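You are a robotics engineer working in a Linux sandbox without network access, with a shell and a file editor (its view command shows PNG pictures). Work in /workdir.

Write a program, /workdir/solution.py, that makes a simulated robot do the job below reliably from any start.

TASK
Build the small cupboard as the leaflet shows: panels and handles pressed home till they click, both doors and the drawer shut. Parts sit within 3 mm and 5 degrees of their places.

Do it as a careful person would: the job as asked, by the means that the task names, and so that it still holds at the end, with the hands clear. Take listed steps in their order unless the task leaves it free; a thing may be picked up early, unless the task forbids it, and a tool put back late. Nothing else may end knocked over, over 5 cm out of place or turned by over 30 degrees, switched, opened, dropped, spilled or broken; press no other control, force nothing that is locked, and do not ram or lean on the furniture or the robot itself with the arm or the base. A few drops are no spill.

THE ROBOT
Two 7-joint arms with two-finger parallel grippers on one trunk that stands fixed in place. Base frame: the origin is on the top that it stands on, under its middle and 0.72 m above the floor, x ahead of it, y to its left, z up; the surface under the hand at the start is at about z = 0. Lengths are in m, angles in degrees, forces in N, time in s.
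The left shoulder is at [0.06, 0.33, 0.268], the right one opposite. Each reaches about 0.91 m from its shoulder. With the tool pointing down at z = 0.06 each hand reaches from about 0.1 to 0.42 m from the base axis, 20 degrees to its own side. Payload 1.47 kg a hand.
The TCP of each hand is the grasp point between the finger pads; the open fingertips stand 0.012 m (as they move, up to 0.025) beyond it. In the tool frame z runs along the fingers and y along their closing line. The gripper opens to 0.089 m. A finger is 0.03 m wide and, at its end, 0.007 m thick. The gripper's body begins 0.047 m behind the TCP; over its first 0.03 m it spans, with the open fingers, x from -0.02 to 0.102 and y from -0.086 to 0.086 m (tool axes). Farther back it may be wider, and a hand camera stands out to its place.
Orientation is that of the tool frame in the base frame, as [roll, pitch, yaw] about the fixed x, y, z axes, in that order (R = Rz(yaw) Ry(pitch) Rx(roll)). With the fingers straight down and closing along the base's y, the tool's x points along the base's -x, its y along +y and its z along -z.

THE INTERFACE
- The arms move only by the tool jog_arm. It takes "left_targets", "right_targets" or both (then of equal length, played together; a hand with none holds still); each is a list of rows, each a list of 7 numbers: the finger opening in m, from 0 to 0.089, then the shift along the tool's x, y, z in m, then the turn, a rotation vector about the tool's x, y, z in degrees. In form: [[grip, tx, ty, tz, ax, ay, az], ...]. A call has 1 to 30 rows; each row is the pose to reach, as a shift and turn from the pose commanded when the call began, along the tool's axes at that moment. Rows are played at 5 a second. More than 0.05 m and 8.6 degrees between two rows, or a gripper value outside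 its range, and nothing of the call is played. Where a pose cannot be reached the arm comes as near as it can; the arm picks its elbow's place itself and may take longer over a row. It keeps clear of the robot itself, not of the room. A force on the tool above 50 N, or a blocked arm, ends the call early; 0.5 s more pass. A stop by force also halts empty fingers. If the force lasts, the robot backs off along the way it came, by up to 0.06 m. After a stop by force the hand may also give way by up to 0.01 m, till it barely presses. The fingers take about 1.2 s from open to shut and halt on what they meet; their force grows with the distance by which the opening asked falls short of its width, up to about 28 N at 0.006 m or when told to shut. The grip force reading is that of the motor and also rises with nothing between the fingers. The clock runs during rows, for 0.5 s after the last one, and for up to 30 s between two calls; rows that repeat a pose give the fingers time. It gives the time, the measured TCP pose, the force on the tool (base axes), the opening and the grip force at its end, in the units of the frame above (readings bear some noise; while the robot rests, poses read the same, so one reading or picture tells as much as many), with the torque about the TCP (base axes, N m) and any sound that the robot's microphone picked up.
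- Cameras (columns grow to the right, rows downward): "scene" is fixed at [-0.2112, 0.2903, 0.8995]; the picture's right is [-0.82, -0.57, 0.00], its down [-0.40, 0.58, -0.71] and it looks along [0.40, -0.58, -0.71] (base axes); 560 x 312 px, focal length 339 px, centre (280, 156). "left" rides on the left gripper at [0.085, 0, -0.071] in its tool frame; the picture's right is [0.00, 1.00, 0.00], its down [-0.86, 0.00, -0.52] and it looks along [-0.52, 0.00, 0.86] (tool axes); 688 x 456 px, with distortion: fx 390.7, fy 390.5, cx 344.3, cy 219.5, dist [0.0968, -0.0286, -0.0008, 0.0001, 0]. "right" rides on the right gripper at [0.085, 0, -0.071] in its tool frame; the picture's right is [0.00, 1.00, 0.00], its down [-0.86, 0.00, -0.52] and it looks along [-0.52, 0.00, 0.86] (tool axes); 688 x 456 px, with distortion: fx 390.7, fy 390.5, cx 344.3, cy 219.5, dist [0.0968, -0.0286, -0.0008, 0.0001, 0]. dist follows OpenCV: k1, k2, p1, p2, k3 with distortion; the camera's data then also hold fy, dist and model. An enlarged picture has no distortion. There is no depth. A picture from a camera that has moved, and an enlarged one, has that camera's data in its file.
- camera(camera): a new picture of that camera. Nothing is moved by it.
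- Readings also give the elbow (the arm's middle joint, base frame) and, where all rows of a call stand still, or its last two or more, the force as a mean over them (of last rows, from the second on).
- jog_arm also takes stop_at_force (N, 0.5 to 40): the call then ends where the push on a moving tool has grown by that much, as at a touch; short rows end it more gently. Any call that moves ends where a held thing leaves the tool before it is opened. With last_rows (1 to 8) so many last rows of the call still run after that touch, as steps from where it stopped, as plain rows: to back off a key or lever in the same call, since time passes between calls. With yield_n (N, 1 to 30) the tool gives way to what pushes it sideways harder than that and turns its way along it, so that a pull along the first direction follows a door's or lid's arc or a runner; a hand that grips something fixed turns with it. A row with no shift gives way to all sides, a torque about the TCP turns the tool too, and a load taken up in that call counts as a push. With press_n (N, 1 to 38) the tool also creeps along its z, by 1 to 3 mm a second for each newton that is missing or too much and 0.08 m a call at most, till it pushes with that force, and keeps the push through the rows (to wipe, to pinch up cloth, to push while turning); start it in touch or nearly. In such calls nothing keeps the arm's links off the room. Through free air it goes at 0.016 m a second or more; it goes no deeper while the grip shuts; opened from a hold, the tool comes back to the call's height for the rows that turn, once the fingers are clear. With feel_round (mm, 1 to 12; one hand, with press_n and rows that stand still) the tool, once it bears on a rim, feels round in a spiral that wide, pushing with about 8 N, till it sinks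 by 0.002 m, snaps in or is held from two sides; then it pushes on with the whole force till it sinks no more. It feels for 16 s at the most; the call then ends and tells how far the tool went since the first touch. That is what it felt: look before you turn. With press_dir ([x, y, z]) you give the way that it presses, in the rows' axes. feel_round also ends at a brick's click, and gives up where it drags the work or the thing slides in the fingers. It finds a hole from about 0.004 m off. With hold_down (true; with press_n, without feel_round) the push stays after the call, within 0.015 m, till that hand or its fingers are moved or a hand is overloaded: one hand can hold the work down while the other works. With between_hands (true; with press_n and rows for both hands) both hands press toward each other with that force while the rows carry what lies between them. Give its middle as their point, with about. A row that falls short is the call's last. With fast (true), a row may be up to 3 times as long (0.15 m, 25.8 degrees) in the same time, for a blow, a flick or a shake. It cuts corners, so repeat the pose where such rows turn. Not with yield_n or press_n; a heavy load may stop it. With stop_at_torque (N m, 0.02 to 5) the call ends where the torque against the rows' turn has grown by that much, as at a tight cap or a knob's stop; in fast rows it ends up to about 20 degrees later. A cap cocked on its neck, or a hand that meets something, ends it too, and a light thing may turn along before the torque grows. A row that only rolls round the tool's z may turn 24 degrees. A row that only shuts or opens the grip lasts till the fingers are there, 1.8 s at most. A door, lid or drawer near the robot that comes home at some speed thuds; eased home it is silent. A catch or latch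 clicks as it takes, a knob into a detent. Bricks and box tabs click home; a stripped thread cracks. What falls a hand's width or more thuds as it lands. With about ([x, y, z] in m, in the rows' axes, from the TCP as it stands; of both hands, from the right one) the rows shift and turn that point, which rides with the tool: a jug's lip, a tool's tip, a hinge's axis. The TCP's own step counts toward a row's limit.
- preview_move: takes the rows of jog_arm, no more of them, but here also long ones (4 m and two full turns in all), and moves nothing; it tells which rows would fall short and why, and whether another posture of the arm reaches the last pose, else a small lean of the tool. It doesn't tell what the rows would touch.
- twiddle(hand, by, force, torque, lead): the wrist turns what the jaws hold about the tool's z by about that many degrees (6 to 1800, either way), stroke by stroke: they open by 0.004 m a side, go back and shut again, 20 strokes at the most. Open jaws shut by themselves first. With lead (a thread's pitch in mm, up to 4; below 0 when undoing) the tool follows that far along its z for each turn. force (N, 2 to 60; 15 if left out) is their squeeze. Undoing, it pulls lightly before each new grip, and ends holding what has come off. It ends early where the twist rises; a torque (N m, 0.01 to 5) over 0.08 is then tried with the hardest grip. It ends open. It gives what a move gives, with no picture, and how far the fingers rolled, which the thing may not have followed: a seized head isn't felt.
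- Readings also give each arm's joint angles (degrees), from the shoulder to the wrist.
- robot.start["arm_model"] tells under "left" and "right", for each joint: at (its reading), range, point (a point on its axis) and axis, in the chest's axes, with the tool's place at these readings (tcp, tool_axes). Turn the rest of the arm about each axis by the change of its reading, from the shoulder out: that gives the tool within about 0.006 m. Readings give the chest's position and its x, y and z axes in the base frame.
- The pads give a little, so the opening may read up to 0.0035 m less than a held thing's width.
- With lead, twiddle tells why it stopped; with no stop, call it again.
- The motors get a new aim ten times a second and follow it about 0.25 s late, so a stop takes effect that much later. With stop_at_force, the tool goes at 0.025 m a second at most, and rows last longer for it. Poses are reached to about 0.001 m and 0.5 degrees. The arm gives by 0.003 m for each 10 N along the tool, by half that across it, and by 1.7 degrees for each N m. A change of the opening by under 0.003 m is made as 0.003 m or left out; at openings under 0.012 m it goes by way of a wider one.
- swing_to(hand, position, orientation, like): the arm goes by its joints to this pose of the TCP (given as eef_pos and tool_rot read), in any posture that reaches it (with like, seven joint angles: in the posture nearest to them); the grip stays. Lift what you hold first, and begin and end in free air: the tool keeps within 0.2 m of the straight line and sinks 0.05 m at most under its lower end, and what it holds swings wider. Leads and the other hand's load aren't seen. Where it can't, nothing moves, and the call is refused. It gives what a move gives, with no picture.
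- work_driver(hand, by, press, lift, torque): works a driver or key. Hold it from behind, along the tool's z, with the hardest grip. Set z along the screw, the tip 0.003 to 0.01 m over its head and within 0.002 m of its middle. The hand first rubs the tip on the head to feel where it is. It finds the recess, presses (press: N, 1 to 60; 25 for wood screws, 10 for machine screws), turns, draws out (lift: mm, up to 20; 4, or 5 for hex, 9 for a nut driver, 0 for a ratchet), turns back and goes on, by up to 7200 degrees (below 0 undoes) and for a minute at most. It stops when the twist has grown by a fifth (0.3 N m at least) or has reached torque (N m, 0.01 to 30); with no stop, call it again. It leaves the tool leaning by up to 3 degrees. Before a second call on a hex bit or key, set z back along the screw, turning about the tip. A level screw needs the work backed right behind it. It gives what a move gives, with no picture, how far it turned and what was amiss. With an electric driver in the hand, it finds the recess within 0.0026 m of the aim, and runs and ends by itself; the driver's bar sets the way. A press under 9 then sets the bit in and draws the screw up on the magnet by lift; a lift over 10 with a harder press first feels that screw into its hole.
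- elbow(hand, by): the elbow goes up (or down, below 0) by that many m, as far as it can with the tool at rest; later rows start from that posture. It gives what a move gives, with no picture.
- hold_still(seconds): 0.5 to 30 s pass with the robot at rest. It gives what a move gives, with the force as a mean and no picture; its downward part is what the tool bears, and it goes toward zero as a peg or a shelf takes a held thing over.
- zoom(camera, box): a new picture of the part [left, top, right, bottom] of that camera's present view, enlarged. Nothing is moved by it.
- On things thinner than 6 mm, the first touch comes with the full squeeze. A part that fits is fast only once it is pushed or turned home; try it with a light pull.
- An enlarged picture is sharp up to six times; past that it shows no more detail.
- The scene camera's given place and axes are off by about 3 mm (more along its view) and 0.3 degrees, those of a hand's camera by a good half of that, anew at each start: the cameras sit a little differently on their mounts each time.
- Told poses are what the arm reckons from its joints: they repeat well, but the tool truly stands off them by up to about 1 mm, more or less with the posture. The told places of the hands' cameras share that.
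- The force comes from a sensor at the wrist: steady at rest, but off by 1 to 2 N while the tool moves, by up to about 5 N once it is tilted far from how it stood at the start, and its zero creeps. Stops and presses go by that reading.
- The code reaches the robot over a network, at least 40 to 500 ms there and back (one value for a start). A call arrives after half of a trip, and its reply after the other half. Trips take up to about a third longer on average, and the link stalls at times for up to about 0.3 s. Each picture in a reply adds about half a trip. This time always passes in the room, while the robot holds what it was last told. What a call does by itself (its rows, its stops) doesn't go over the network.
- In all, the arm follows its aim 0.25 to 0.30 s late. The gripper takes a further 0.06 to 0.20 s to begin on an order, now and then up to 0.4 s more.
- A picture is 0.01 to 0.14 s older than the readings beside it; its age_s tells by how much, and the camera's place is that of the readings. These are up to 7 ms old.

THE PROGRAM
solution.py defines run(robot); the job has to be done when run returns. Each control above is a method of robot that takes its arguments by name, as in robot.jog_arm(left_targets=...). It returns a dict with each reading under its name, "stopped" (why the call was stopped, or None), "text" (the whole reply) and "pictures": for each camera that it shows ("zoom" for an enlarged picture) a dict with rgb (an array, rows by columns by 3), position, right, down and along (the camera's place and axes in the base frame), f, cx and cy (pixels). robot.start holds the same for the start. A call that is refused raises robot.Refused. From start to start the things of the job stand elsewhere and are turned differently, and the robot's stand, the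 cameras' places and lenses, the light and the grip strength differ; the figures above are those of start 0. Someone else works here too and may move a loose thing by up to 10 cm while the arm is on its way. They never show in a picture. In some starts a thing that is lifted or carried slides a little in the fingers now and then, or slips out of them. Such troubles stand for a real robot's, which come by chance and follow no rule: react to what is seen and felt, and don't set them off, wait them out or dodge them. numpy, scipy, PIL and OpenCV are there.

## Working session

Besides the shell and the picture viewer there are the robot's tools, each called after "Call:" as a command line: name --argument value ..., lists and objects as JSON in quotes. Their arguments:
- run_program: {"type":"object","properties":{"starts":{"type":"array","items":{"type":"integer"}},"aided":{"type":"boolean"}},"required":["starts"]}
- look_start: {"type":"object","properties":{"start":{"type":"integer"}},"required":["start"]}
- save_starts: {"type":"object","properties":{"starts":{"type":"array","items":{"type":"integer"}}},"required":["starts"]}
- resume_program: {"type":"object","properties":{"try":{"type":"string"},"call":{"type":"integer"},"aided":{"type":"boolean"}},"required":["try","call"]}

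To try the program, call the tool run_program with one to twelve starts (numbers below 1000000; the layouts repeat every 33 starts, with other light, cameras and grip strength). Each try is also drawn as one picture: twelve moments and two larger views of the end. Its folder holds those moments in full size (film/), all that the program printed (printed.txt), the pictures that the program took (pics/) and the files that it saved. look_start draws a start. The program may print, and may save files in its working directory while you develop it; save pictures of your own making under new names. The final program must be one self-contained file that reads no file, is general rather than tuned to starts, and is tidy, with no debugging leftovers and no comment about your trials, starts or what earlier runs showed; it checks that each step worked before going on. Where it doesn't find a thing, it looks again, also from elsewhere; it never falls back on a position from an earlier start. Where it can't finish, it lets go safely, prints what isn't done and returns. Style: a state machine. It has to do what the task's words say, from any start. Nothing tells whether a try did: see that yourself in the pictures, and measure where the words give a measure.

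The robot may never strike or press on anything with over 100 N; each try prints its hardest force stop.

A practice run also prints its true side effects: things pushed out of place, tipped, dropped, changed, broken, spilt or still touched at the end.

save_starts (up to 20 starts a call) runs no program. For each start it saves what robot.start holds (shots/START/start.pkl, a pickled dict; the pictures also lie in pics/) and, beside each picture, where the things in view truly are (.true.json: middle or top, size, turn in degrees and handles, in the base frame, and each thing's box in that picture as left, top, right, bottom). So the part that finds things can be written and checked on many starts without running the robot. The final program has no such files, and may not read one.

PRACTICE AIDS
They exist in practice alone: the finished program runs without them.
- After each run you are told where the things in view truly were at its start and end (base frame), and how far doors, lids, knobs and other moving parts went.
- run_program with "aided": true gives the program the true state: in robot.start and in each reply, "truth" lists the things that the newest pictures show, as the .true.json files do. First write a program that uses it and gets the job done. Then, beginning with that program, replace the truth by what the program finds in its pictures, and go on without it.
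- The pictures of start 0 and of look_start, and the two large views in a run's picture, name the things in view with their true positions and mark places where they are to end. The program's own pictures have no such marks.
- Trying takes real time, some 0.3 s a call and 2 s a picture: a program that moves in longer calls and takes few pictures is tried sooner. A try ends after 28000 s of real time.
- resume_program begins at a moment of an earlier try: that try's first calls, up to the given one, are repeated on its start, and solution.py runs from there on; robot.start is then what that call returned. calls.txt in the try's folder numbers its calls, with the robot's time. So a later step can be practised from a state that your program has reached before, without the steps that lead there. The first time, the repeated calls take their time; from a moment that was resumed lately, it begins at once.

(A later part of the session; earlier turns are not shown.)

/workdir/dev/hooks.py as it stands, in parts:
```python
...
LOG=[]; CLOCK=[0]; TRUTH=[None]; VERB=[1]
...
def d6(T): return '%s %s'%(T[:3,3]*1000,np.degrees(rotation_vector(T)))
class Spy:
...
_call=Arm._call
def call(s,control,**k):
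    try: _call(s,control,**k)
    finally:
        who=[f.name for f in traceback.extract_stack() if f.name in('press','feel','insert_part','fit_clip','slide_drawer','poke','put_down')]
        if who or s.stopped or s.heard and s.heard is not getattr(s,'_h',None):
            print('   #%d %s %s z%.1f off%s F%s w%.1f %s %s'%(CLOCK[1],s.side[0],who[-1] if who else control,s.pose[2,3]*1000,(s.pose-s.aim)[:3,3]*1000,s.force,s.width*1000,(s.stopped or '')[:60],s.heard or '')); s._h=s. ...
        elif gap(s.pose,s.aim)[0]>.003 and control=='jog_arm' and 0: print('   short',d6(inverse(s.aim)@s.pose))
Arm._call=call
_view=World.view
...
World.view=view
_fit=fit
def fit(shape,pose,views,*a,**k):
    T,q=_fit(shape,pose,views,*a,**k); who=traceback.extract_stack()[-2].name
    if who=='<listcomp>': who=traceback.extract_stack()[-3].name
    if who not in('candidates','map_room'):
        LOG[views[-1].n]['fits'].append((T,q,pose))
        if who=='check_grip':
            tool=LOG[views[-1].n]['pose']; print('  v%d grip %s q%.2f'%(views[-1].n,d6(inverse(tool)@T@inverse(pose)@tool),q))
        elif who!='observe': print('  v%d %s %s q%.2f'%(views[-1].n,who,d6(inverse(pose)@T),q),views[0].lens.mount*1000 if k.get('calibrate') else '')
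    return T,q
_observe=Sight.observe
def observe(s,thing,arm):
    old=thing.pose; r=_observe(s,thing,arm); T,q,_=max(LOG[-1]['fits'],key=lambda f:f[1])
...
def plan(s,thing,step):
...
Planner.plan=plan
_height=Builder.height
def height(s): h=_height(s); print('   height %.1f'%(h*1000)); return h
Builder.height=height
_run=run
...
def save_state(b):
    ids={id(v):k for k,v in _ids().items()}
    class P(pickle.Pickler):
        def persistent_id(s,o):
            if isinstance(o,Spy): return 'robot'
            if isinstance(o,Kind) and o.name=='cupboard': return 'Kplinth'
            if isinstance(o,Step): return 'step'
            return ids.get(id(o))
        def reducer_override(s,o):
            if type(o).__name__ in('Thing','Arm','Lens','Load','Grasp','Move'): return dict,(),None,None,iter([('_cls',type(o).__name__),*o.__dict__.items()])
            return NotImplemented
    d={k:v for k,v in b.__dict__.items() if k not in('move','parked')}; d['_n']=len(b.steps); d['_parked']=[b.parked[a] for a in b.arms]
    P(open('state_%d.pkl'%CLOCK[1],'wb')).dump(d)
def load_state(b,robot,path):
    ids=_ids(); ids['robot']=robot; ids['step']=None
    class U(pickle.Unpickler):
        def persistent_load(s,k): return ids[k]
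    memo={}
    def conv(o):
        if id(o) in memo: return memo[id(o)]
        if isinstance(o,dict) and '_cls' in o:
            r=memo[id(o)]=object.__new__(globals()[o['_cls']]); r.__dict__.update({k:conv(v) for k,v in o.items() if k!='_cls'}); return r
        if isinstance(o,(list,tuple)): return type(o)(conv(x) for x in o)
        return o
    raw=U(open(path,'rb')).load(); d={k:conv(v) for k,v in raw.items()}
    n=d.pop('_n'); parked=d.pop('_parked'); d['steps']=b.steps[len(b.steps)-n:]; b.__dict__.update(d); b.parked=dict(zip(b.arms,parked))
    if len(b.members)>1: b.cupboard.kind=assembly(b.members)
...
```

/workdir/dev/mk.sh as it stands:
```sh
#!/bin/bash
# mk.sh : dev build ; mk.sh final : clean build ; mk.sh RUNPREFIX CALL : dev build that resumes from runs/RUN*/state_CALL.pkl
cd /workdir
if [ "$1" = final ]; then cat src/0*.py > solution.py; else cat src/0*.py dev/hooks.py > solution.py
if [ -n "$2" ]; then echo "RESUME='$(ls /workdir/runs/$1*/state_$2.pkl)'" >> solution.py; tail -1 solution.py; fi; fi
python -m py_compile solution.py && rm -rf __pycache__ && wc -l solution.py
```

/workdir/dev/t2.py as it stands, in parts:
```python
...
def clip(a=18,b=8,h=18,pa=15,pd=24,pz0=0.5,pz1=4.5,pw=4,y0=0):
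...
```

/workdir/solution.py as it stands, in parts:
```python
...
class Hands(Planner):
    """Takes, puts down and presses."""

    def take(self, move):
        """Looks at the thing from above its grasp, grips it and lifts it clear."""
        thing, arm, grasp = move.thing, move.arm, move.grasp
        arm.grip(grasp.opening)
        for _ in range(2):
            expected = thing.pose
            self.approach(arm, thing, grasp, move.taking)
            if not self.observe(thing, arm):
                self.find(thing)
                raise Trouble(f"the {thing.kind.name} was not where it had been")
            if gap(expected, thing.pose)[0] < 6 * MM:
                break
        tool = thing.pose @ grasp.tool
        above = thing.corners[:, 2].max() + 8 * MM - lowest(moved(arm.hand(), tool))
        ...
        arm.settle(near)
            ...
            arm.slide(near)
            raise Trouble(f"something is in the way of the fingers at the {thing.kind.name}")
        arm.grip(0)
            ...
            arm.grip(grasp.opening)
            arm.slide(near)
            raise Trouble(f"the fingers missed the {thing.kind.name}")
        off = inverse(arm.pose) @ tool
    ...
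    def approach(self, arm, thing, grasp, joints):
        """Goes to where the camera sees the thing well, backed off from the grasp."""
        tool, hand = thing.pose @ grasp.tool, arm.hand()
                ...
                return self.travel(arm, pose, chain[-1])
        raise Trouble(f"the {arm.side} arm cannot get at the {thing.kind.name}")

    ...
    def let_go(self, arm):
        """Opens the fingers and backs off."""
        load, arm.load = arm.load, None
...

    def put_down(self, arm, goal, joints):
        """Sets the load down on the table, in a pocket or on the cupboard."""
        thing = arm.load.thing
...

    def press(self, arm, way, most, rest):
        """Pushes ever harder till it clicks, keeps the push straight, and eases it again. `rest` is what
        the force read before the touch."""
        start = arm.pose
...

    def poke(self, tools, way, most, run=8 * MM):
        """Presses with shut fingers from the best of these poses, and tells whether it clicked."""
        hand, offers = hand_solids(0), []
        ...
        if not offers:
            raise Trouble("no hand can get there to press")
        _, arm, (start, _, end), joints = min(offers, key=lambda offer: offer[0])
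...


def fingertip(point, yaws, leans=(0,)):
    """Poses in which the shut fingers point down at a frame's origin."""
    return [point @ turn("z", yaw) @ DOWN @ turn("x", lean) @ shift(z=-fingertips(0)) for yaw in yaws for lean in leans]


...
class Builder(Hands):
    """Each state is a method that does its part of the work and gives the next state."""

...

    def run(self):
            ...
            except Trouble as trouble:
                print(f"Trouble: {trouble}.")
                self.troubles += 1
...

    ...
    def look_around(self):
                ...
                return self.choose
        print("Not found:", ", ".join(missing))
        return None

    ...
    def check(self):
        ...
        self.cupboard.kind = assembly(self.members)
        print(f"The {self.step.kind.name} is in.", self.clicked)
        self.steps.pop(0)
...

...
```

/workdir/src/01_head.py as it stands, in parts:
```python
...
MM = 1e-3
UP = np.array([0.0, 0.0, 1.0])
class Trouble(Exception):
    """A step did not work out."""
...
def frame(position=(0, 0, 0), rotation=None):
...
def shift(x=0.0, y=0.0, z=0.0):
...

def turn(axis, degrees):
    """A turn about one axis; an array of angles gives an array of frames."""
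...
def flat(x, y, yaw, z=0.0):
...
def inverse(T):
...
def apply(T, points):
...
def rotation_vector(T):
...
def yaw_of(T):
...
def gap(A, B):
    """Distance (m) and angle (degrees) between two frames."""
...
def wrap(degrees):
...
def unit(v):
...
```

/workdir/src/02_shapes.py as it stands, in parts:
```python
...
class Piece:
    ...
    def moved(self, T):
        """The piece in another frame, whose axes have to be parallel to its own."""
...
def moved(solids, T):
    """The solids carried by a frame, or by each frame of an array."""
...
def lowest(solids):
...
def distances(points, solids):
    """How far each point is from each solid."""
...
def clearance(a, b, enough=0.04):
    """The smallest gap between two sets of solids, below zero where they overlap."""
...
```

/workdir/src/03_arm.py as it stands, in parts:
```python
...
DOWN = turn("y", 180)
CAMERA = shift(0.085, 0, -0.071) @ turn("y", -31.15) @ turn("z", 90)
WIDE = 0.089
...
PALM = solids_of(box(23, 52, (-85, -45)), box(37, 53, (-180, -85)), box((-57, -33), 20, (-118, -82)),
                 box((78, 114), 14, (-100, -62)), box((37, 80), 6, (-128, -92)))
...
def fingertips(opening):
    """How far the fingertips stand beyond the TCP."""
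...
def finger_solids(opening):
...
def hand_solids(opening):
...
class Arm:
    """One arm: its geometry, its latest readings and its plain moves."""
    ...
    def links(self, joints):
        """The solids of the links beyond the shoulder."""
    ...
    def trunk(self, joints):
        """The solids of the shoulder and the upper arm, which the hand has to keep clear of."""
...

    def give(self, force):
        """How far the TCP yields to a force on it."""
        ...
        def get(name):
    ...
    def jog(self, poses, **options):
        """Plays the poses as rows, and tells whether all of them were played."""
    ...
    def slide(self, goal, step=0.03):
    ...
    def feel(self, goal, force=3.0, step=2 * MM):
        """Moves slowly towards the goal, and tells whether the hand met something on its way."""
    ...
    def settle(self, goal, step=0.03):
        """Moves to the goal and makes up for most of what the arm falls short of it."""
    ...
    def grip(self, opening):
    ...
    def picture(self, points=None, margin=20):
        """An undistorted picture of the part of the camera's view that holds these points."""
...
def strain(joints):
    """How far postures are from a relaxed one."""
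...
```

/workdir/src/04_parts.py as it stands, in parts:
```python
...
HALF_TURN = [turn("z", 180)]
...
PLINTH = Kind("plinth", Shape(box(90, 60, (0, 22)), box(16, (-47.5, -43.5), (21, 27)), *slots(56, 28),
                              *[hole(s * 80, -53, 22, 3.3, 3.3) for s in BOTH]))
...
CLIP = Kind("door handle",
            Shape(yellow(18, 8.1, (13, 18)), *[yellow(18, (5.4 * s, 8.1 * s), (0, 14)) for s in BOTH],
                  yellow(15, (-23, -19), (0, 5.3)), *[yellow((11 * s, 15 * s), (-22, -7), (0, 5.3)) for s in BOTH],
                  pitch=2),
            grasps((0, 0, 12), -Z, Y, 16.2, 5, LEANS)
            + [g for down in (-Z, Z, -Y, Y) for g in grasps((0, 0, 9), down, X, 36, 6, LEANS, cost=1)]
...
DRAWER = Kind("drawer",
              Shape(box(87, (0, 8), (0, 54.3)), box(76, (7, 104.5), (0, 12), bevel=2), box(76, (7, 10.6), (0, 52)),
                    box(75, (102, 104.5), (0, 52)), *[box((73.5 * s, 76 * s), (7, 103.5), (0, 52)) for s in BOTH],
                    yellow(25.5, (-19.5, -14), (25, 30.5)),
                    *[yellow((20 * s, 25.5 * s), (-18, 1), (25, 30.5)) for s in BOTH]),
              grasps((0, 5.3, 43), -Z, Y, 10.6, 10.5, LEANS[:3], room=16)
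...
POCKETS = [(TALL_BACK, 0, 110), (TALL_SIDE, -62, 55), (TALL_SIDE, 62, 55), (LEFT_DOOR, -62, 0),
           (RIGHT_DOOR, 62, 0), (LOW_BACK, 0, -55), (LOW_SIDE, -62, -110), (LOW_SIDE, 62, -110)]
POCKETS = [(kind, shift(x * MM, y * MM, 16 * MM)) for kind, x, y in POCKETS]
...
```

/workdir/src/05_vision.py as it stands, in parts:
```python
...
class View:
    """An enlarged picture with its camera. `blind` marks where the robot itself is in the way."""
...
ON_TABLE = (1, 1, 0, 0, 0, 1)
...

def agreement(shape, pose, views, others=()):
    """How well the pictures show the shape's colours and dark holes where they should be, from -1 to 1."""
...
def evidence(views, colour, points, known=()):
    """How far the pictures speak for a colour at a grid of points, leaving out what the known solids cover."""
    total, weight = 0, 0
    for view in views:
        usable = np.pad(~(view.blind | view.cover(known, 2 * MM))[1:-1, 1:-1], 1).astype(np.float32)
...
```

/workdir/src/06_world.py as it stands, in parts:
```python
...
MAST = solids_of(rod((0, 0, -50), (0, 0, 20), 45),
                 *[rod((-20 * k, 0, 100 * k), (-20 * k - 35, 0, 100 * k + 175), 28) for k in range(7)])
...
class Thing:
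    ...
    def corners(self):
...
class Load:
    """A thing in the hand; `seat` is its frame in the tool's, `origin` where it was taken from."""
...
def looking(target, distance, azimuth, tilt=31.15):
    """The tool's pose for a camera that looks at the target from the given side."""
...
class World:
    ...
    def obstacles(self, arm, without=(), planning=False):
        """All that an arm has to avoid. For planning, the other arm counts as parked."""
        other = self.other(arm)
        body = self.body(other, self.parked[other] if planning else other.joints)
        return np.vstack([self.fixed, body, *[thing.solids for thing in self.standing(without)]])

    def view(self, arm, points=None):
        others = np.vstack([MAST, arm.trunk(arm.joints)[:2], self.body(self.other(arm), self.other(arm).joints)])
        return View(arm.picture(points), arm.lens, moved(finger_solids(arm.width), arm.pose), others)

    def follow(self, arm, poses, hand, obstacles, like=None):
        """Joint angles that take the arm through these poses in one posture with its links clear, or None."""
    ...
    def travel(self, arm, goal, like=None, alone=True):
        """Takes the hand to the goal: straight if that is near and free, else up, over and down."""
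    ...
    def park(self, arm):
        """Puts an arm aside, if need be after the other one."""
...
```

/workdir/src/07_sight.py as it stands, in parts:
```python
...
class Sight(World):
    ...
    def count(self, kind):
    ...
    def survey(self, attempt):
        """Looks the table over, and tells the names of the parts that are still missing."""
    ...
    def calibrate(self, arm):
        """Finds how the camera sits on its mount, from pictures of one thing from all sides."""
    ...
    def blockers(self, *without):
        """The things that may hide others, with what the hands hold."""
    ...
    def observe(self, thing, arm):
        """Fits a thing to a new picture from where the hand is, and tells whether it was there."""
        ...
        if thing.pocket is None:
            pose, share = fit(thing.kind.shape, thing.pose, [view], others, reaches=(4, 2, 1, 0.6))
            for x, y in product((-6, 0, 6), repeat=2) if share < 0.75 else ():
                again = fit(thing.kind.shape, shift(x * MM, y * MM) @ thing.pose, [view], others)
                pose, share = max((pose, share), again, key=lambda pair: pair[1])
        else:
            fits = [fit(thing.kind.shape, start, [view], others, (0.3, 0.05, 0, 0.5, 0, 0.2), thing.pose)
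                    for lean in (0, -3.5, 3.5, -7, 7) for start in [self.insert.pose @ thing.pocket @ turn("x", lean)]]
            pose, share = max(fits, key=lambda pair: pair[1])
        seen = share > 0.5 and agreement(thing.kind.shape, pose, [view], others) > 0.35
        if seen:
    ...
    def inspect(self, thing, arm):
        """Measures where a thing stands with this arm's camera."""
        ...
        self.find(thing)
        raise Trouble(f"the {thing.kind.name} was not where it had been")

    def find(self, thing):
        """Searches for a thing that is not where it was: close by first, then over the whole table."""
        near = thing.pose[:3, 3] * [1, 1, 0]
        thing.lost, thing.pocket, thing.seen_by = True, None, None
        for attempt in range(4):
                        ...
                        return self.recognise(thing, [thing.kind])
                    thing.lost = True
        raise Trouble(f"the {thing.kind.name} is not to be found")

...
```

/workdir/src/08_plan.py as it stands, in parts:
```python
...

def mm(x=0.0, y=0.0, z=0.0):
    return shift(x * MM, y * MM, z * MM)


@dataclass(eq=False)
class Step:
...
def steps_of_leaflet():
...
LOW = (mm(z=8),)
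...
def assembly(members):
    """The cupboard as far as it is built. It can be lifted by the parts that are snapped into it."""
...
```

View /workdir/dev/m.png

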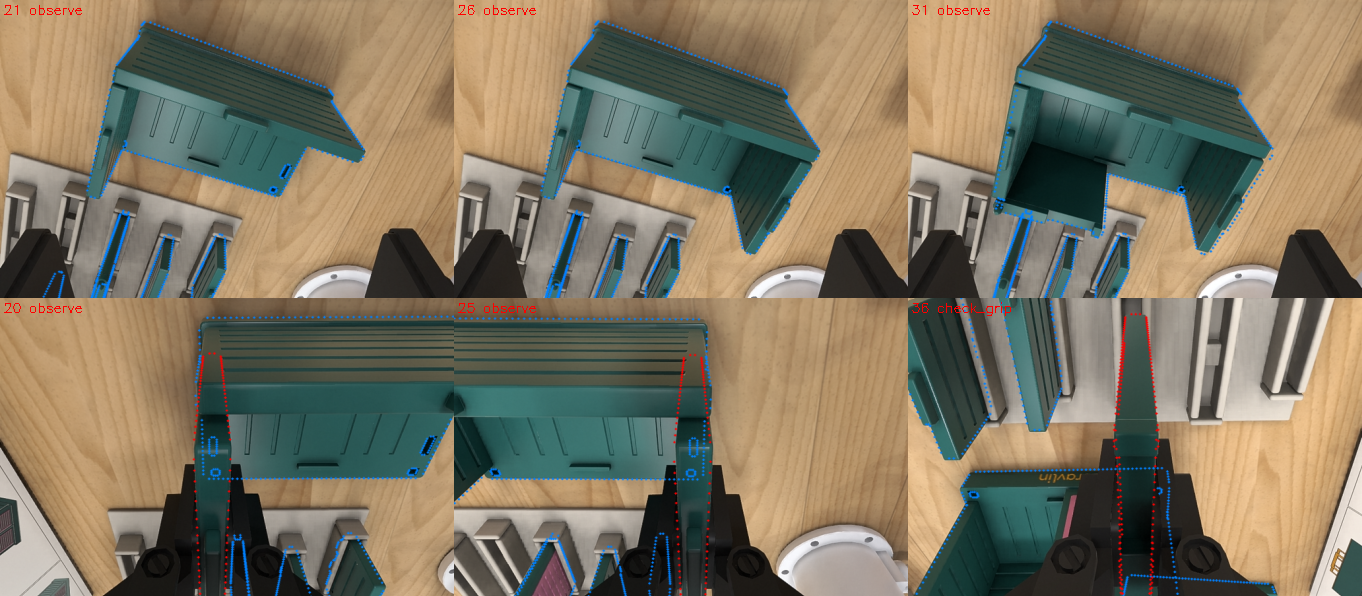

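```bash
cd /workdir
cat > src/09_build.py <<'E'
# ---------------------------------------------------------------- handling the parts

AROUND = ((0, 0), (0, 1.3), (0, -1.3), (1.5, 0), (-1.5, 0))


class Hands(Planner):
    """Takes, puts down and presses."""

    def take(self, move):
        """Looks at the thing from above its grasp, grips it and lifts it clear."""
        thing, arm, grasp = move.thing, move.arm, move.grasp
        arm.grip(grasp.opening)
        for _ in range(2):
            expected = thing.pose
            self.approach(arm, thing, grasp, move.taking)
            if not self.observe(thing, arm):
                self.find(thing)
                raise Trouble(f"the {thing.kind.name} was not where it had been")
            if gap(expected, thing.pose)[0] < 6 * MM:
                break
        tool = thing.pose @ grasp.tool
        above = thing.corners[:, 2].max() + 8 * MM - lowest(moved(arm.hand(), tool))
        near = tool @ shift(z=-np.clip(above / max(-tool[2, 2], 0.5), 0.015, 0.05))
        arm.settle(near)
        if arm.feel(frame((arm.aim - near)[:3, 3]) @ tool, 4, 4 * MM) and gap(arm.pose, tool)[0] > 2.5 * MM:
            arm.slide(near)
            raise Trouble(f"something is in the way of the fingers at the {thing.kind.name}")
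        arm.grip(0)
        if abs(arm.width - grasp.width) > 3 * MM:
            arm.grip(grasp.opening)
            arm.slide(near)
            raise Trouble(f"the fingers missed the {thing.kind.name}")
        off = inverse(arm.pose) @ tool
        seat = shift(off[0, 3], 0, off[2, 3]) @ turn("y", np.degrees(rotation_vector(off)[1])) @ inverse(grasp.tool)
        arm.load = Load(thing, grasp, seat, thing.pose)
        if thing is self.cupboard:
            arm.slide(LOW[0] @ arm.aim, 2 * MM)
        else:
            way = thing.pose[:3, 2] if thing.pocket is not None else UP
            arm.slide(frame(way * 0.035) @ arm.aim, 8 * MM)
        thing.pocket = None

    def approach(self, arm, thing, grasp, joints):
        """Goes to where the camera sees the thing well, backed off from the grasp."""
        tool, hand = thing.pose @ grasp.tool, arm.hand()
        size = np.ptp(apply(inverse(tool), thing.corners)[:, :2], axis=0).min()
        obstacles = self.obstacles(arm, planning=True)
        for back in (0.085 + 0.7 * size, 0.085, 0.05):
            pose = tool @ shift(z=-back)
            chain = self.follow(arm, [tool, tool @ shift(z=-back / 2), pose], hand, obstacles, joints)
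            if chain and clearance(moved(hand, pose), obstacles) > 5 * MM:
                return self.travel(arm, pose, chain[-1])
        raise Trouble(f"the {arm.side} arm cannot get at the {thing.kind.name}")

    def look_across(self, arm, base=None):
        """Has the other camera measure how the load sits in the fingers, and where the base stands under it."""
        load, other = arm.load, self.other(arm)
        shape, pose = load.thing.kind.shape, arm.pose @ load.seat
        middle, obstacles, hand = apply(pose, shape.middle), self.obstacles(other), hand_solids(WIDE)
        points = np.vstack([apply(pose, shape.corners), *([base.corners] if base else [])])
        body, offers = np.vstack([arm.trunk(arm.joints), arm.links(arm.joints), MAST]), []
        for azimuth, tilt, distance in product(range(0, 360, 20), (65, 50), (0.33, 0.45)):
            vantage = looking(points.mean(0), distance, azimuth, tilt)
            eye = (vantage @ CAMERA)[:3, 3]
            facing = abs(unit(eye - middle) @ arm.pose[:3, 1])
            if (facing > 0.45 and distances(np.linspace(middle, eye, 12)[1:], body).min() > 0.04
                    and clearance(moved(hand, vantage), obstacles) > 0.03
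                    and (chain := self.follow(other, [vantage], hand, obstacles))):
                offers.append((strain(chain[0]) + distance - 3 * facing, vantage, chain[0]))
        other.grip(WIDE)
        for _, vantage, joints in sorted(offers, key=lambda offer: offer[0])[:6]:
            with suppress(Trouble):
                self.travel(other, vantage, joints, alone=False)
                break
        else:
            raise Trouble(f"the {load.thing.kind.name} cannot be looked at from the side")
        view, error = self.view(other, points + 0.02 * unit(points - points.mean(0))), np.eye(4)
        self.park(other)
        if base:
            found, share = refit(base.kind.shape, base.pose, [view], self.blockers(base), (1, 1, 0.2, 0, 0, 1),
                                 [mm(x, y) for x, y in product((0, -6, 6), repeat=2)])
            if share < 0.5:
                base.lost = True
                raise Trouble(f"the {base.kind.name} is not where it was")
            error = shift(z=-found[2, 3])
            base.pose, base.seen_by = error @ found, None
        pads = arm.pose @ mm(z=12)
        slides = [mm(x, 0, z) @ turn("y", angle) for x, z, angle in product((0, -7, 7), (0, 6, 12), (0, -6, 6, -14, 14))]
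        found, share = refit(shape, pose, [view], self.blockers(load.thing), (1, 0.1, 1, 0, 1, 0), slides, pads)
        if share < 0.5:
            raise Trouble(f"the {load.thing.kind.name} is not to be made out in the fingers")
        load.seat = inverse(arm.pose) @ error @ found

    def lower(self, arm, goal, shifts=AROUND[:1]):
        """Lets the load sink to the goal, shifted this way and that till it gets there. Gives what the
        force read before the touch, or None."""
        for x, y in shifts:
            arm.settle(arm.holding(mm(z=14) @ goal @ mm(x, y)))
            rest, arm.heard = arm.force, []
            if arm.feel(mm(z=-19) @ arm.aim, 3.5) and arm.height(goal) < 4 * MM:
                return rest
        arm.slide(mm(z=14 - arm.height(goal) / MM) @ arm.aim)
        return None

    def let_go(self, arm):
        """Opens the fingers and backs off."""
        load, arm.load = arm.load, None
        load.thing.pose, load.thing.seen_by = arm.pose @ load.seat, None
        arm.grip(load.grasp.opening)
        arm.slide(arm.aim @ mm(z=-50), 10 * MM)

    def put_down(self, arm, goal, joints):
        """Sets the load down on the table, in a pocket or on the cupboard."""
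        thing = arm.load.thing
        pocket = next((pocket for kind, pocket in POCKETS if kind is thing.kind
                       and gap(self.insert.pose @ pocket, goal)[0] < 0.01), None)
        if thing is self.cupboard:
            arm.slide(arm.holding(LOW[0] @ goal), 8 * MM)
        else:
            self.travel(arm, arm.holding(mm(z=50) @ goal), joints)
            arm.feel(arm.holding(mm(z=16) @ goal), 5, 5 * MM)
        if pocket is None:
            arm.feel(arm.holding(mm(z=-4) @ goal), 2.5)
        elif self.lower(arm, goal, AROUND[:3]) is None:
            arm.slide(arm.holding(mm(z=130) @ goal))
            self.look_across(arm)
            arm.feel(arm.holding(mm(z=16) @ goal), 5, 5 * MM)
            if self.lower(arm, goal, AROUND) is None:
                raise Trouble(f"the {thing.kind.name} does not go into its pocket")
        self.let_go(arm)
        thing.pose, thing.pocket = shift(*(thing.pose - goal)[:2, 3]) @ goal, pocket

    def press(self, arm, way, most, rest):
        """Pushes ever harder till it clicks, keeps the push straight, and eases it again. `rest` is what
        the force read before the touch."""
        start = arm.pose
        for force in np.linspace(most / 5, most, 5):
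            if "snap" in arm.heard or gap(arm.pose, start)[0] > 12 * MM:
                break
            missing = -way * force - (arm.force - rest)
            arm.slide(frame(-arm.give((missing + way * (missing @ way)) / 2)) @ arm.aim, MM)
        arm.slide(frame(arm.give(arm.force - rest)) @ arm.aim)
        return "snap" in arm.heard

    def poke(self, tools, way, most, run=8 * MM):
        """Presses with shut fingers from the best of these poses, and tells whether it clicked."""
        hand, offers = hand_solids(0), []
        for arm, tool in product(self.arms, tools):
            obstacles, poses = self.obstacles(arm, planning=True), [frame(-way * d) @ tool for d in (0.012, 0.004, -run)]
            if clearance(moved(hand, poses[:2]), obstacles) > MM and (chain := self.follow(arm, poses, hand, obstacles)):
                effort = strain(chain[0]) + np.abs(chain[0] - arm.joints).max() / 200 + (arm is not self.cupboard.seen_by)
                offers.append((effort, arm, poses, chain[0]))
        if not offers:
            raise Trouble("no hand can get there to press")
        _, arm, (start, _, end), joints = min(offers, key=lambda offer: offer[0])
        arm.grip(0)
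        self.travel(arm, start, joints)
        arm.settle(start)
        rest, arm.heard = arm.force, []
        clicked = (arm.feel(end, 4) and self.press(arm, way, most, rest)) or "snap" in arm.heard
        arm.slide(frame(-way * 0.012) @ arm.aim)
        return clicked


def fingertip(point, yaws, leans=(0,)):
    """Poses in which the shut fingers point down at a frame's origin."""
    return [point @ turn("z", yaw) @ DOWN @ turn("x", lean) @ shift(z=-fingertips(0)) for yaw in yaws for lean in leans]


# ---------------------------------------------------------------- the state machine

class Builder(Hands):
    """Each state is a method that does its part of the work and gives the next state."""

    def __init__(self, robot):
        super().__init__(robot)
        self.steps = steps_of_leaflet()
        self.members = [(PLINTH, np.eye(4))]
        self.move = self.twin = None
        self.clicked = False
        self.troubles = self.misses = 0

    def run(self):
        state = self.look_around
        while state:
            try:
                state = state()
            except Trouble as trouble:
                print(f"Trouble: {trouble}.")
                self.troubles += 1
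                state = self.recover if self.troubles < 3 else None

    @property
    def step(self):
        return self.steps[0]

    def seat(self, offset=np.eye(4)):
        """Where the part is to go, moved by `offset` in the cupboard's axes."""
        return self.cupboard.pose @ offset @ self.step.seat @ self.twin

    def look_around(self):
        for attempt in range(3):
            if not (missing := self.survey(attempt)):
                return self.choose
        print("Not found:", ", ".join(missing))
        return None

    def choose(self):
        if not self.steps:
            return self.finish
        things = [thing for thing in self.things if thing.kind is self.step.kind]
        seat = (self.cupboard.pose @ self.step.seat)[:3, 3]
        thing = min(things, key=lambda t: (not t.lost, t.pocket is not None, np.linalg.norm(t.middle - seat)))
        for lost in (self.cupboard, thing):
            if lost.lost:
                self.find(lost)
        self.move = self.plan(thing, self.step)
        return self.measure

    def measure(self):
        arm = self.move.arm
        self.calibrate(arm)
        if self.move.final and self.cupboard.seen_by is not arm:
            self.inspect(self.cupboard, arm)
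        return self.fetch

    def fetch(self):
        move = self.move
        turned = inverse(self.cupboard.pose @ self.step.seat) @ move.goal
        self.twin, self.misses = min(move.thing.kind.twins, key=lambda twin: gap(twin, turned)[1]), 0
        self.take(move)
        return self.bring if move.final else self.lay_over

    def lay_over(self):
        self.put_down(self.move.arm, self.move.goal, self.move.putting)
        return self.choose

    def bring(self):
        arm = self.move.arm
        self.travel(arm, arm.holding(self.seat(self.step.way[0])), self.move.putting)
        for offset in self.step.way[1:]:
            if arm.feel(arm.holding(self.seat(offset)), 5, 5 * MM):
                return self.realign
        return {CLIP: self.fit_clip, DRAWER: self.slide_drawer}.get(self.step.kind, self.insert_part)

    def realign(self):
        """After a miss: backs the part out and measures it anew against the cupboard."""
        arm = self.move.arm
        self.misses += 1
        back = self.seat(self.step.way[0])[:3, 3] - (arm.pose @ arm.load.seat)[:3, 3]
        for share in ([1, 1, 0], [0, 0, 1]):
            arm.slide(frame(back * share) @ arm.aim, 0.015)
        if self.misses > 3 or self.step.kind is CLIP:
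            raise Trouble(f"the {self.step.kind.name} does not go into its seat")
        self.look_across(arm, self.cupboard)
        return self.bring

    def insert_part(self):
        arm, step = self.move.arm, self.step
        rest = self.lower(arm, self.seat(), AROUND if self.misses else AROUND[:1])
        if rest is None:
            return self.realign
        self.clicked = not step.push or self.press(arm, -UP, step.push, rest)
        self.let_go(arm)
        return self.press_home

    def fit_clip(self):
        """The clip goes in tipped, till its low end meets the notch's end, and is then brought level."""
        arm, step = self.move.arm, self.step
        side = np.sign(step.seat[0, 3])
        pivot = step.seat @ mm(18 * side, 0, 13)

        def tipped(x, z, angle):
            return arm.holding(self.seat(mm(x * side, 0, z) @ pivot @ turn("y", angle * side) @ inverse(pivot)))

        arm.settle(tipped(-2, 22, 8))
        rest, arm.heard = arm.force, []
        if arm.feel(tipped(-2, 2.5, 8), 3):
            return self.realign
        arm.jog([tipped(*row) for row in ((-1, 2.5, 8), (0.3, 2.5, 8), (1.5, 2.5, 8), (1.5, 2.5, 6), (1.5, 2.5, 4),
                                          (1, 2.5, 2), (0.5, 2.5, 0), (0, 2.5, 0), (0, 2.5, 0))], stop_at_force=8)
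        arm.feel(tipped(0, -2, 0), 4)
        if arm.height(self.seat()) > 3.5 * MM:
            return self.realign
        self.clicked = self.press(arm, -UP, step.push, rest)
        self.let_go(arm)
        return self.press_home

    def slide_drawer(self):
        arm = self.move.arm
        arm.settle(arm.holding(self.seat(self.step.way[-1])))
        if arm.feel(arm.holding(self.seat(mm(z=1))), 6, 5 * MM):
            return self.realign
        self.let_go(arm)
        pull = self.cupboard.pose @ self.step.seat @ mm(0, -19.5 - 15.5, 18)
        self.poke(fingertip(pull, (90, -90)), self.cupboard.pose[:3, 1], 12, 45 * MM)
        self.step.seat = mm(0, -57.5, 144)
        self.clicked = True
        return self.check

    def press_home(self):
        step = self.step
        self.move.thing.pose = self.cupboard.pose @ step.seat
        for spot in step.spots:
            if not self.clicked:
                self.clicked = self.poke(fingertip(self.move.thing.pose @ mm(*spot), (0, 90, 180, 270)), -UP, step.push)
        return self.check

    def check(self):
        self.things.remove(self.move.thing)
        self.members.append((self.step.kind, self.step.seat))
        self.cupboard.kind = assembly(self.members)
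        print(f"The {self.step.kind.name} is in.", self.clicked)
        self.steps.pop(0)
        self.troubles = 0
        self.inspect(self.cupboard, self.move.arm)
        return self.choose

    def recover(self):
        for arm in self.arms:
            if arm.load:
                arm.slide(mm(z=30) @ arm.aim)
                self.put_down(arm, arm.load.origin, self.move.taking)
        return self.choose

    def finish(self):
        for arm in self.arms:
            self.park(arm)


def run(robot):
    Builder(robot).run()
E
cat > dev/sub.py <<'E'
def sub(f,a,b,c=1):
    f='/workdir/'+f; s=open(f).read(); assert s.count(a)>=1,(f,a); assert c!=1 or s.count(a)==1,('several',f,a); open(f,'w').write(s.replace(a,b))
E
python - <<'E'
exec(open('/workdir/dev/sub.py').read())
sub('src/03_arm.py','''    def give(self, force):''','''    def holding(self, pose):
        """The tool's pose that brings the load to this one."""
        return pose @ inverse(self.load.seat)

    def height(self, pose):
        """How far the load stands above this pose."""
        return (self.pose @ self.load.seat - pose)[2, 3]

    def give(self, force):''')
sub('src/05_vision.py','''def agreement(''','''def refit(shape, pose, views, others, freedom, changes, axes=None):
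    """The best of several fits, begun from the pose changed about `axes` in one way after the other."""
    axes = frame(apply(pose, shape.middle)) if axes is None else axes
    best = (pose, 0.0)
    for change in changes:
        start = axes @ change @ inverse(axes) @ pose
        best = max(best, fit(shape, start, views, others, freedom, axes), key=lambda pair: pair[1])
        if best[1] > 0.85:
            break
    return best


def agreement(''')
sub('src/05_vision.py','''    total, weight = 0, 0
''','''    total = weight = np.zeros(points.shape[:2], np.float32)
''')
sub('src/07_sight.py','''            pose, share = fit(thing.kind.shape, thing.pose, [view], others, reaches=(4, 2, 1, 0.6))
            for x, y in product((-6, 0, 6), repeat=2) if share < 0.75 else ():
                again = fit(thing.kind.shape, shift(x * MM, y * MM) @ thing.pose, [view], others)
                pose, share = max((pose, share), again, key=lambda pair: pair[1])
''','''            shifts = [mm(x, y) for x, y in product((0, -6, 6), repeat=2)]
            pose, share = refit(thing.kind.shape, thing.pose, [view], others, ON_TABLE, shifts)
''')
sub('src/07_sight.py','''            fits = [fit(thing.kind.shape, start, [view], others, (0.3, 0.05, 0, 0.5, 0, 0.2), thing.pose)
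                    for lean in (0, -3.5, 3.5, -7, 7) for start in [self.insert.pose @ thing.pocket @ turn("x", lean)]]
            pose, share = max(fits, key=lambda pair: pair[1])
''','''            upright = min((self.insert.pose @ thing.pocket @ twin for twin in (np.eye(4), *HALF_TURN)),
                          key=lambda pose: gap(pose, thing.pose)[1])
            leans = [turn("x", lean) for lean in (0, -3.5, 3.5, -7, 7)]
            pose, share = refit(thing.kind.shape, upright, [view], others, (0.3, 0.1, 0, 0.5, 0, 0.2), leans, upright)
''')
sub('src/07_sight.py','''        near = thing.pose[:3, 3] * [1, 1, 0]
''','''        last = thing.pose
        near = last[:3, 3] * [1, 1, 0]
''')
sub('src/07_sight.py','''                    thing.lost = True
        raise''','''                    thing.pose, thing.lost = last, True
        raise''')
sub('src/08_plan.py','''def mm(x=0.0, y=0.0, z=0.0):
    return shift(x * MM, y * MM, z * MM)


''','')
sub('src/01_head.py','''def turn(axis''','''def mm(x=0.0, y=0.0, z=0.0):
    return shift(x * MM, y * MM, z * MM)


def turn(axis''')
sub('src/06_world.py','''        others = np.vstack([MAST, arm.trunk(arm.joints)[:2], self.body(self.other(arm), self.other(arm).joints)])
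        return View(arm.picture(points), arm.lens, moved(finger_solids(arm.width), arm.pose), others)''',
'''        other = self.other(arm)
        fingers = np.vstack([moved(finger_solids(each.width), each.pose) for each in (arm, other)])
        bodies = [MAST, arm.trunk(arm.joints)[:2], other.trunk(other.joints), other.links(other.joints),
                  moved(PALM, other.pose)]
        return View(arm.picture(points), arm.lens, fingers, np.vstack(bodies))''')
# hooks
s=open('/workdir/dev/hooks.py').read()
a=s.index('_fit=fit'); b=s.index('_observe=')
s=s[:a]+'''_fit=fit
def fit(shape,pose,views,*a,**k):
    T,q=_fit(shape,pose,views,*a,**k); who=traceback.extract_stack()[-2].name
    if who=='calibrate': print('  v%d %s %s q%.2f'%(views[-1].n,who,d6(inverse(pose)@T),q),views[0].lens.mount*1000)
    return T,q
_refit=refit
def refit(shape,pose,views,*a,**k):
    T,q=_refit(shape,pose,views,*a,**k); who=traceback.extract_stack()[-2].name
    LOG[views[-1].n]['fits'].append((T,q,pose))
    if who!='observe': print('  v%d %s %s q%.2f'%(views[-1].n,who,d6(inverse(pose)@T),q))
    return T,q
'''+s[b:]
s=s.replace('''_height=Builder.height
def height(s): h=_height(s); print('   height %.1f'%(h*1000)); return h
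Builder.height=height''','''_height=Arm.height
def height(s,p): h=_height(s,p); print('   height %.1f'%(h*1000)); return h
Arm.height=height''')
a=s.index('        who=[f.name for f in traceback.extract_stack() if'); b=s.index('Arm._call=call')
s=s[:a]+'''        st=[f.name for f in traceback.extract_stack()]; who=[n for n in st if n in('press','lower','fit_clip','slide_drawer','poke','put_down')]
        new=len(s.heard)>n
        if who and ('press' in who or who[-1] in('fit_clip','slide_drawer') or 'feel' in st) or s.stopped or new:
            print('   #%d %s %s z%.1f F%s w%.1f %s %s'%(CLOCK[1],s.side[0],who[-1] if who else st[-4],s.pose[2,3]*1000,s.force,s.width*1000,(s.stopped or '').replace('stopped in row','row').replace(' (%s hand)'%s.side,'').replace('the force on the tool changed','F')[:70],s.heard[n:] or ''))
'''+s[b:]
s=s.replace('''    try: _call(s,control,**k)''','''    n=len(s.heard)
    try: _call(s,control,**k)''')
s=s.replace('''    raw=U(open(path,'rb')).load()''','''    raw=U(open(path,'rb')).load()''')
s+='''_check=Builder.check
def check(s):
    name=s.step.kind.name; seat=s.step.seat; r=_check(s); T=TRUTH[0] or []
    p=[t for t in T if 'plinth' in t['name']]
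    if p:
        P=flat(*p[0]['centre'][:2],p[0]['yaw']); print('   truth: cup',(s.cupboard.pose-P)[:2,3]*1000,'%.1f'%wrap(yaw_of(s.cupboard.pose)-yaw_of(P)),'|',' | '.join('%s %s y%d t%d'%(t['name'].replace('small ','').replace('cupboard ','')[:9],apply(inverse(P),t['centre'])*1000,wrap(t['yaw']-p[0]['yaw']),t['tilt']) for t in T if np.linalg.norm(np.subtract(t['centre'],p[0]['centre'])[:2])<.11 and (name.split()[-1] in t['name'] or 'pink' in t['name'])))
    return r
Builder.check=check
'''
open('/workdir/dev/hooks.py','w').write(s)
E
ls runs/017_start40/state*; dev/mk.sh 017 119
```

```text
runs/017_start40/state_119.pkl
runs/017_start40/state_155.pkl
runs/017_start40/state_194.pkl
runs/017_start40/state_234.pkl
runs/017_start40/state_26.pkl
runs/017_start40/state_279.pkl
runs/017_start40/state_318.pkl
runs/017_start40/state_353.pkl
runs/017_start40/state_388.pkl
runs/017_start40/state_65.pkl
runs/017_start40/state_92.pkl
RESUME='/workdir/runs/017_start40/state_119.pkl'
1865 solution.py
```

Call:
resume_program --try "017_start40" --call 119 --aided true

```text
start 40: the program ran to its end; ended at 213 s after 0 calls; force stops 0; side effects: none; picture: runs/018_start40/film.png
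truly, at the start (base frame, m): small cupboard plinth middle [0.279, 0.104, 0.014], turned 173.0 degrees; left small pink door middle [0.371, 0.396, 0.065], turned -97.0 degrees; right small pink door middle [0.357, 0.273, 0.065], turned -97.0 degrees; small drawer middle [0.586, -0.331, 0.027], turned 84.0 degrees; tall back panel middle [0.473, 0.322, 0.066], turned -97.0 degrees; tall side panel middle [0.426, 0.39, 0.066], turned 173.0 degrees; tall side panel middle [0.411, 0.266, 0.066], turned 173.0 degrees; door handle middle [0.467, -0.264, 0.009], turned -69.0 degrees; door handle middle [0.371, -0.429, 0.009], turned -155.0 degrees; small cupboard shelf middle [0.174, -0.118, 0.015], turned 175.0 degrees; low back panel middle [0.309, 0.341, 0.044], turned -97.0 degrees; low side panel middle [0.262, 0.409, 0.044], turned 173.0 degrees; low side panel middle [0.247, 0.286, 0.044], turned 173.0 degrees; small cupboard top middle [0.392, -0.09, 0.016], turned -15.0 degrees; carrying handle middle [0.197, -0.338, 0.008], turned 115.0 degrees; packing insert middle [0.364, 0.334, 0.014], turned -97.0 degrees
truly, at the end (base frame, m): small cupboard plinth middle [0.277, 0.104, 0.014], turned 173.0 degrees; left small pink door middle [0.371, 0.396, 0.065], turned -97.0 degrees; right small pink door middle [0.357, 0.273, 0.065], turned -97.0 degrees; small drawer middle [0.586, -0.331, 0.027], turned 84.0 degrees; tall back panel middle [0.271, 0.052, 0.072], turned 173.0 degrees; tall side panel middle [0.195, 0.113, 0.072], turned -7.0 degrees; tall side panel middle [0.358, 0.094, 0.072], turned 173.0 degrees; door handle middle [0.467, -0.264, 0.009], turned -69.0 degrees; door handle middle [0.371, -0.429, 0.009], turned -155.0 degrees; small cupboard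 shelf middle [0.174, -0.118, 0.015], turned 175.0 degrees; low back panel middle [0.31, 0.341, 0.044], turned -97.0 degrees; low side panel middle [0.262, 0.409, 0.044], turned 173.0 degrees; low side panel middle [0.248, 0.286, 0.044], turned 173.0 degrees; small cupboard top middle [0.392, -0.09, 0.016], turned -15.0 degrees; carrying handle middle [0.197, -0.338, 0.008], turned 115.0 degrees; small cupboard leaflet middle [0.638, 0.13, 0.133], turned -91.0 degrees
Traceback (most recent call last):
  File "solution.py", line 1809, in run
    try: _run(Spy(robot))
         ~~~~^^^^^^^^^^^^
  File "solution.py", line 1743, in run
    Builder(robot).run()
    ~~~~~~~~~~~~~~~~~~^^
  File "solution.py", line 1598, in run
    state = state()
  File "solution.py", line 1847, in choose
    if not any(a.load for a in s.arms): save_state(s)
                                        ~~~~~~~~~~^^^
  File "solution.py", line 1830, in save_state
    P(open('state_%d.pkl'%CLOCK[1],'wb')).dump(d)
    ~~~~~~~~~~~~~~~~~~~~~~~~~~~~~~~~~~~~~~~~~~^^^
AttributeError: Can't get local object 'init.<locals>.<lambda>'
END calls 119 clock 0 real 0 cpu 0 views 0
```

```bash
cd /workdir; sed -i "s/if k not in('move','parked')/if k not in('move','parked','look_around')/" dev/hooks.py; dev/mk.sh 017 119
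```

```text
RESUME='/workdir/runs/017_start40/state_119.pkl'
1865 solution.py
```

Call:
resume_program --try "017_start40" --call 119 --aided true

```text
start 40: the program ran to its end; ended at 491 s after 168 calls; force stops 0; side effects: mc door0 is still touched; picture: runs/019_start40/film.png
truly, at the start (base frame, m): small cupboard plinth middle [0.279, 0.104, 0.014], turned 173.0 degrees; left small pink door middle [0.371, 0.396, 0.065], turned -97.0 degrees; right small pink door middle [0.357, 0.273, 0.065], turned -97.0 degrees; small drawer middle [0.586, -0.331, 0.027], turned 84.0 degrees; tall back panel middle [0.473, 0.322, 0.066], turned -97.0 degrees; tall side panel middle [0.426, 0.39, 0.066], turned 173.0 degrees; tall side panel middle [0.411, 0.266, 0.066], turned 173.0 degrees; door handle middle [0.467, -0.264, 0.009], turned -69.0 degrees; door handle middle [0.371, -0.429, 0.009], turned -155.0 degrees; small cupboard shelf middle [0.174, -0.118, 0.015], turned 175.0 degrees; low back panel middle [0.309, 0.341, 0.044], turned -97.0 degrees; low side panel middle [0.262, 0.409, 0.044], turned 173.0 degrees; low side panel middle [0.247, 0.286, 0.044], turned 173.0 degrees; small cupboard top middle [0.392, -0.09, 0.016], turned -15.0 degrees; carrying handle middle [0.197, -0.338, 0.008], turned 115.0 degrees; packing insert middle [0.364, 0.334, 0.014], turned -97.0 degrees
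truly, at the end (base frame, m): small cupboard plinth middle [0.276, 0.105, 0.014], turned 175.0 degrees; left small pink door middle [0.373, 0.404, 0.081], turned -97.0 degrees; right small pink door middle [0.357, 0.278, 0.065], turned -96.0 degrees; small drawer middle [0.586, -0.331, 0.027], turned 84.0 degrees; tall back panel middle [0.271, 0.053, 0.072], turned 175.0 degrees; tall side panel middle [0.195, 0.113, 0.072], turned -6.0 degrees; tall side panel middle [0.358, 0.097, 0.072], turned 174.0 degrees; door handle middle [0.467, -0.264, 0.009], turned -69.0 degrees; door handle middle [0.371, -0.429, 0.009], turned -155.0 degrees; small cupboard shelf middle [0.174, -0.118, 0.015], turned 175.0 degrees; low back panel middle [0.31, 0.346, 0.044], turned -96.0 degrees; low side panel middle [0.262, 0.413, 0.044], turned 174.0 degrees; low side panel middle [0.248, 0.29, 0.044], turned 174.0 degrees; small cupboard top middle [0.392, -0.09, 0.016], turned -15.0 degrees; carrying handle middle [0.197, -0.338, 0.008], turned 115.0 degrees; packing insert middle [0.364, 0.34, 0.014], turned -96.0 degrees
 w9.9 row 3: F by as much as was asked; the commanded pose now lies on the r 
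   height 13.1
   height 13.1
  v4 look_across [ 3.  -2.9 -3.2] [0.  0.6 0. ] q0.78
   #233 l put_down z123.6 F[ 0.  -0.1  0.8] w9.9 row 24: F by as much as was asked; the commanded pose now lies on the  
   #236 l lower z123.6 F[-0.1 -0.7  1. ] w9.9 row 2: F by as much as was asked; the commanded pose now lies on the r 
   height 18.1
   #239 l lower z123.6 F[-0.7 -0.4  1.3] w9.9 row 3: F by as much as was asked; the commanded pose now lies on the r 
   height 18.1
   #242 l lower z123.8 F[-0.3  0.1  0.8] w9.9 row 2: F by as much as was asked; the commanded pose now lies on the r 
   height 18.3
   #245 l lower z123.5 F[-0.6  0.1  1.8] w9.9 row 2: F by as much as was asked; the commanded pose now lies on the r 
   height 18.0
   #248 l lower z123.8 F[-0.5  0.6  1.5] w9.9 row 3: F by as much as was asked; the commanded pose now lies on the r 
   height 18.4
   height 18.4
Trouble: the left door does not go into its pocket.
   #252 l put_down z123.9 F[ 0.  -0.3  0.7] w9.9 row 8: F by as much as was asked; the commanded pose now lies on the r 
   #255 l lower z123.3 F[-0.1  0.1  1.3] w9.9 row 2: F by as much as was asked; the commanded pose now lies on the r 
   height 17.8
   #258 l lower z123.4 F[0.1 0.2 1. ] w9.9 row 2: F by as much as was asked; the commanded pose now lies on the r 
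   height 17.9
   #261 l lower z123.5 F[-0.1 -0.3  0.8] w9.9 row 3: F by as much as was asked; the commanded pose now lies on the r 
   height 18.0
   height 18.0
  v5 look_across [ 0.5  0.  -0.2] [0.  0.1 0. ] q0.77
   #271 l put_down z123.8 F[ 0.1 -0.1  0.2] w9.9 row 24: F by as much as was asked; the commanded pose now lies on the  
   #274 l lower z123.5 F[-0.1 -0.7  0.9] w9.9 row 3: F by as much as was asked; the commanded pose now lies on the r 
   height 17.8
   #277 l lower z123.5 F[-0.1 -0.3  1.4] w9.9 row 2: F by as much as was asked; the commanded pose now lies on the r 
   height 17.9
   #280 l lower z123.8 F[ 0.7 -0.2  1.3] w9.9 row 3: F by as much as was asked; the commanded pose now lies on the r 
   height 18.2
   #283 l lower z122.1 F[ 0.2 -0.3 -0.5] w9.9 row 3: F by as much as was asked; the commanded pose now lies on the r 
   height 16.5
   #286 l lower z115.4 F[-0.2 -0.9  0.3] w9.9 row 5: F by as much as was asked; the commanded pose now lies on the r 
   height 9.8
   height 9.8
Trouble: the left door does not go into its pocket.
END calls 287 clock 491 real 590 cpu 18 views 6
```

```bash
cd /workdir; sed -i "s/.replace('the force on the tool changed','F')\[:70\]/.split('changed by as')[0].replace('the force on the tool ','F')[:70]/" dev/hooks.py; sed 's/ by as much.*//' runs/019_start40/printed.txt | head -75| cut -c1-130; python dev/lg.py 019 3 0.66 0 1 2 3 4 5
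```

```text
#119 t0 PLAN left door left g0 cost 0.1 final True q [-12 -17   0 157   0  40  70] -> [ 34 -17   0 156   0  41  27]
  v0 observe left door [-3.  -3.7  0. ] [-2.  -0.   0.1] q0.83 
   #135 l lower z118.9 F[ 0.2 -0.2  0.3] w9.9 row 5: F
   height 8.1
   height 8.1
  v1 look_across [-0.  -2.  -4.1] [0.  0.  0.4] q0.65
  v1 look_across [ 3.5  0.4 -2.1] [-0.  -0.3 -0. ] q0.53
   #148 l lower z118.8 F[-0.1 -0.3  0.7] w9.9 row 5: F
   height 10.1
   #151 l lower z118.6 F[ 0.5  0.  -0.1] w9.9 row 5: F
   height 9.9
   #154 l lower z118.9 F[ 0.  -0.3  0.5] w9.9 row 4: F
   height 10.2
   #157 l lower z118.7 F[-0.2  0.   0.4] w9.9 row 5: F
   height 10.0
   #160 l lower z118.6 F[ 0.2 -0.1  0.3] w9.9 row 5: F
   height 9.9
   height 9.9
  v2 look_across [ 0.6  0.  -4.6] [0.  0.  0.2] q0.64
  v2 look_across [ 0.2  0.1 -4.2] [ 0.  -0.1  0. ] q0.52
   #174 l lower z118.5 F[0.  0.  0.4] w9.9 row 5: F
   height 10.2
   #177 l lower z118.4 F[ 0.1  0.4 -0.4] w9.9 row 5: F
   height 10.1
   #180 l lower z118.5 F[-0.1 -0.1  0.3] w9.9 row 5: F
   height 10.2
   #182 l lower z118.5 F[0.2 0.  0.7] w9.9 row 4: F
   height 10.2
   #185 l lower z118.5 F[-0.2  0.2  0.5] w9.9 row 5: F
   height 10.2
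   height 10.2
  v3 look_across [ 0.3  0.1 -4.1] [0.  0.  0.2] q0.67
  v3 look_across [-0.5  0.  -4.2] [ 0.   0.1 -0. ] q0.53
   #199 l lower z118.3 F[ 0.4 -0.1  0.6] w9.9 row 5: F
   height 9.8
   #201 l lower z118.7 F[ 0.2 -0.1  0.4] w9.9 row 5: F
   height 10.2
   #204 l lower z118.5 F[-0.1 -0.2  0.1] w9.9 row 5: F
   height 10.0
   #207 l lower z118.5 F[ 0.5 -0.2  0.7] w9.9 row 5: F
   height 10.0
   #210 l lower z116.7 F[ 0.1  0.4 -0.1] w9.9 row 6: F
   height 8.2
   height 8.2
Trouble: the left door does not go into its seat.
   #217 l put_down z118.3 F[ 0.3 -0.4 -0.2] w9.9  
   #219 l lower z115.2 F[ 0.6 -0.5  0.1] w9.9 row 3: F
   height 12.7
   #221 l lower z115.3 F[ 0.  -0.3  0.3] w9.9 row 3: F
   height 12.9
   #223 l lower z115.5 F[-0.2 -0.3  0.7] w9.9 row 3: F
   height 13.1
   height 13.1
  v4 look_across [ 3.  -2.9 -3.2] [0.  0.6 0. ] q0.78
   #233 l put_down z123.6 F[ 0.  -0.1  0.8] w9.9 row 24: F
   #236 l lower z123.6 F[-0.1 -0.7  1. ] w9.9 row 2: F
   height 18.1
   #239 l lower z123.6 F[-0.7 -0.4  1.3] w9.9 row 3: F
   height 18.1
   #242 l lower z123.8 F[-0.3  0.1  0.8] w9.9 row 2: F
   height 18.3
   #245 l lower z123.5 F[-0.6  0.1  1.8] w9.9 row 2: F
   height 18.0
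   #248 l lower z123.8 F[-0.5  0.6  1.5] w9.9 row 3: F
   height 18.4
   height 18.4
Trouble: the left door does not go into its pocket.
   #252 l put_down z123.9 F[ 0.  -0.3  0.7] w9.9 row 8: F
   #255 l lower z123.3 F[-0.1  0.1  1.3] w9.9 row 2: F
   height 17.8
   #258 l lower z123.4 F[0.1 0.2 1. ] w9.9 row 2: F
   height 17.9
   #261 l lower z123.5 F[-0.1 -0.3  0.8] w9.9 row 3: F
   height 18.0
   height 18.0
```

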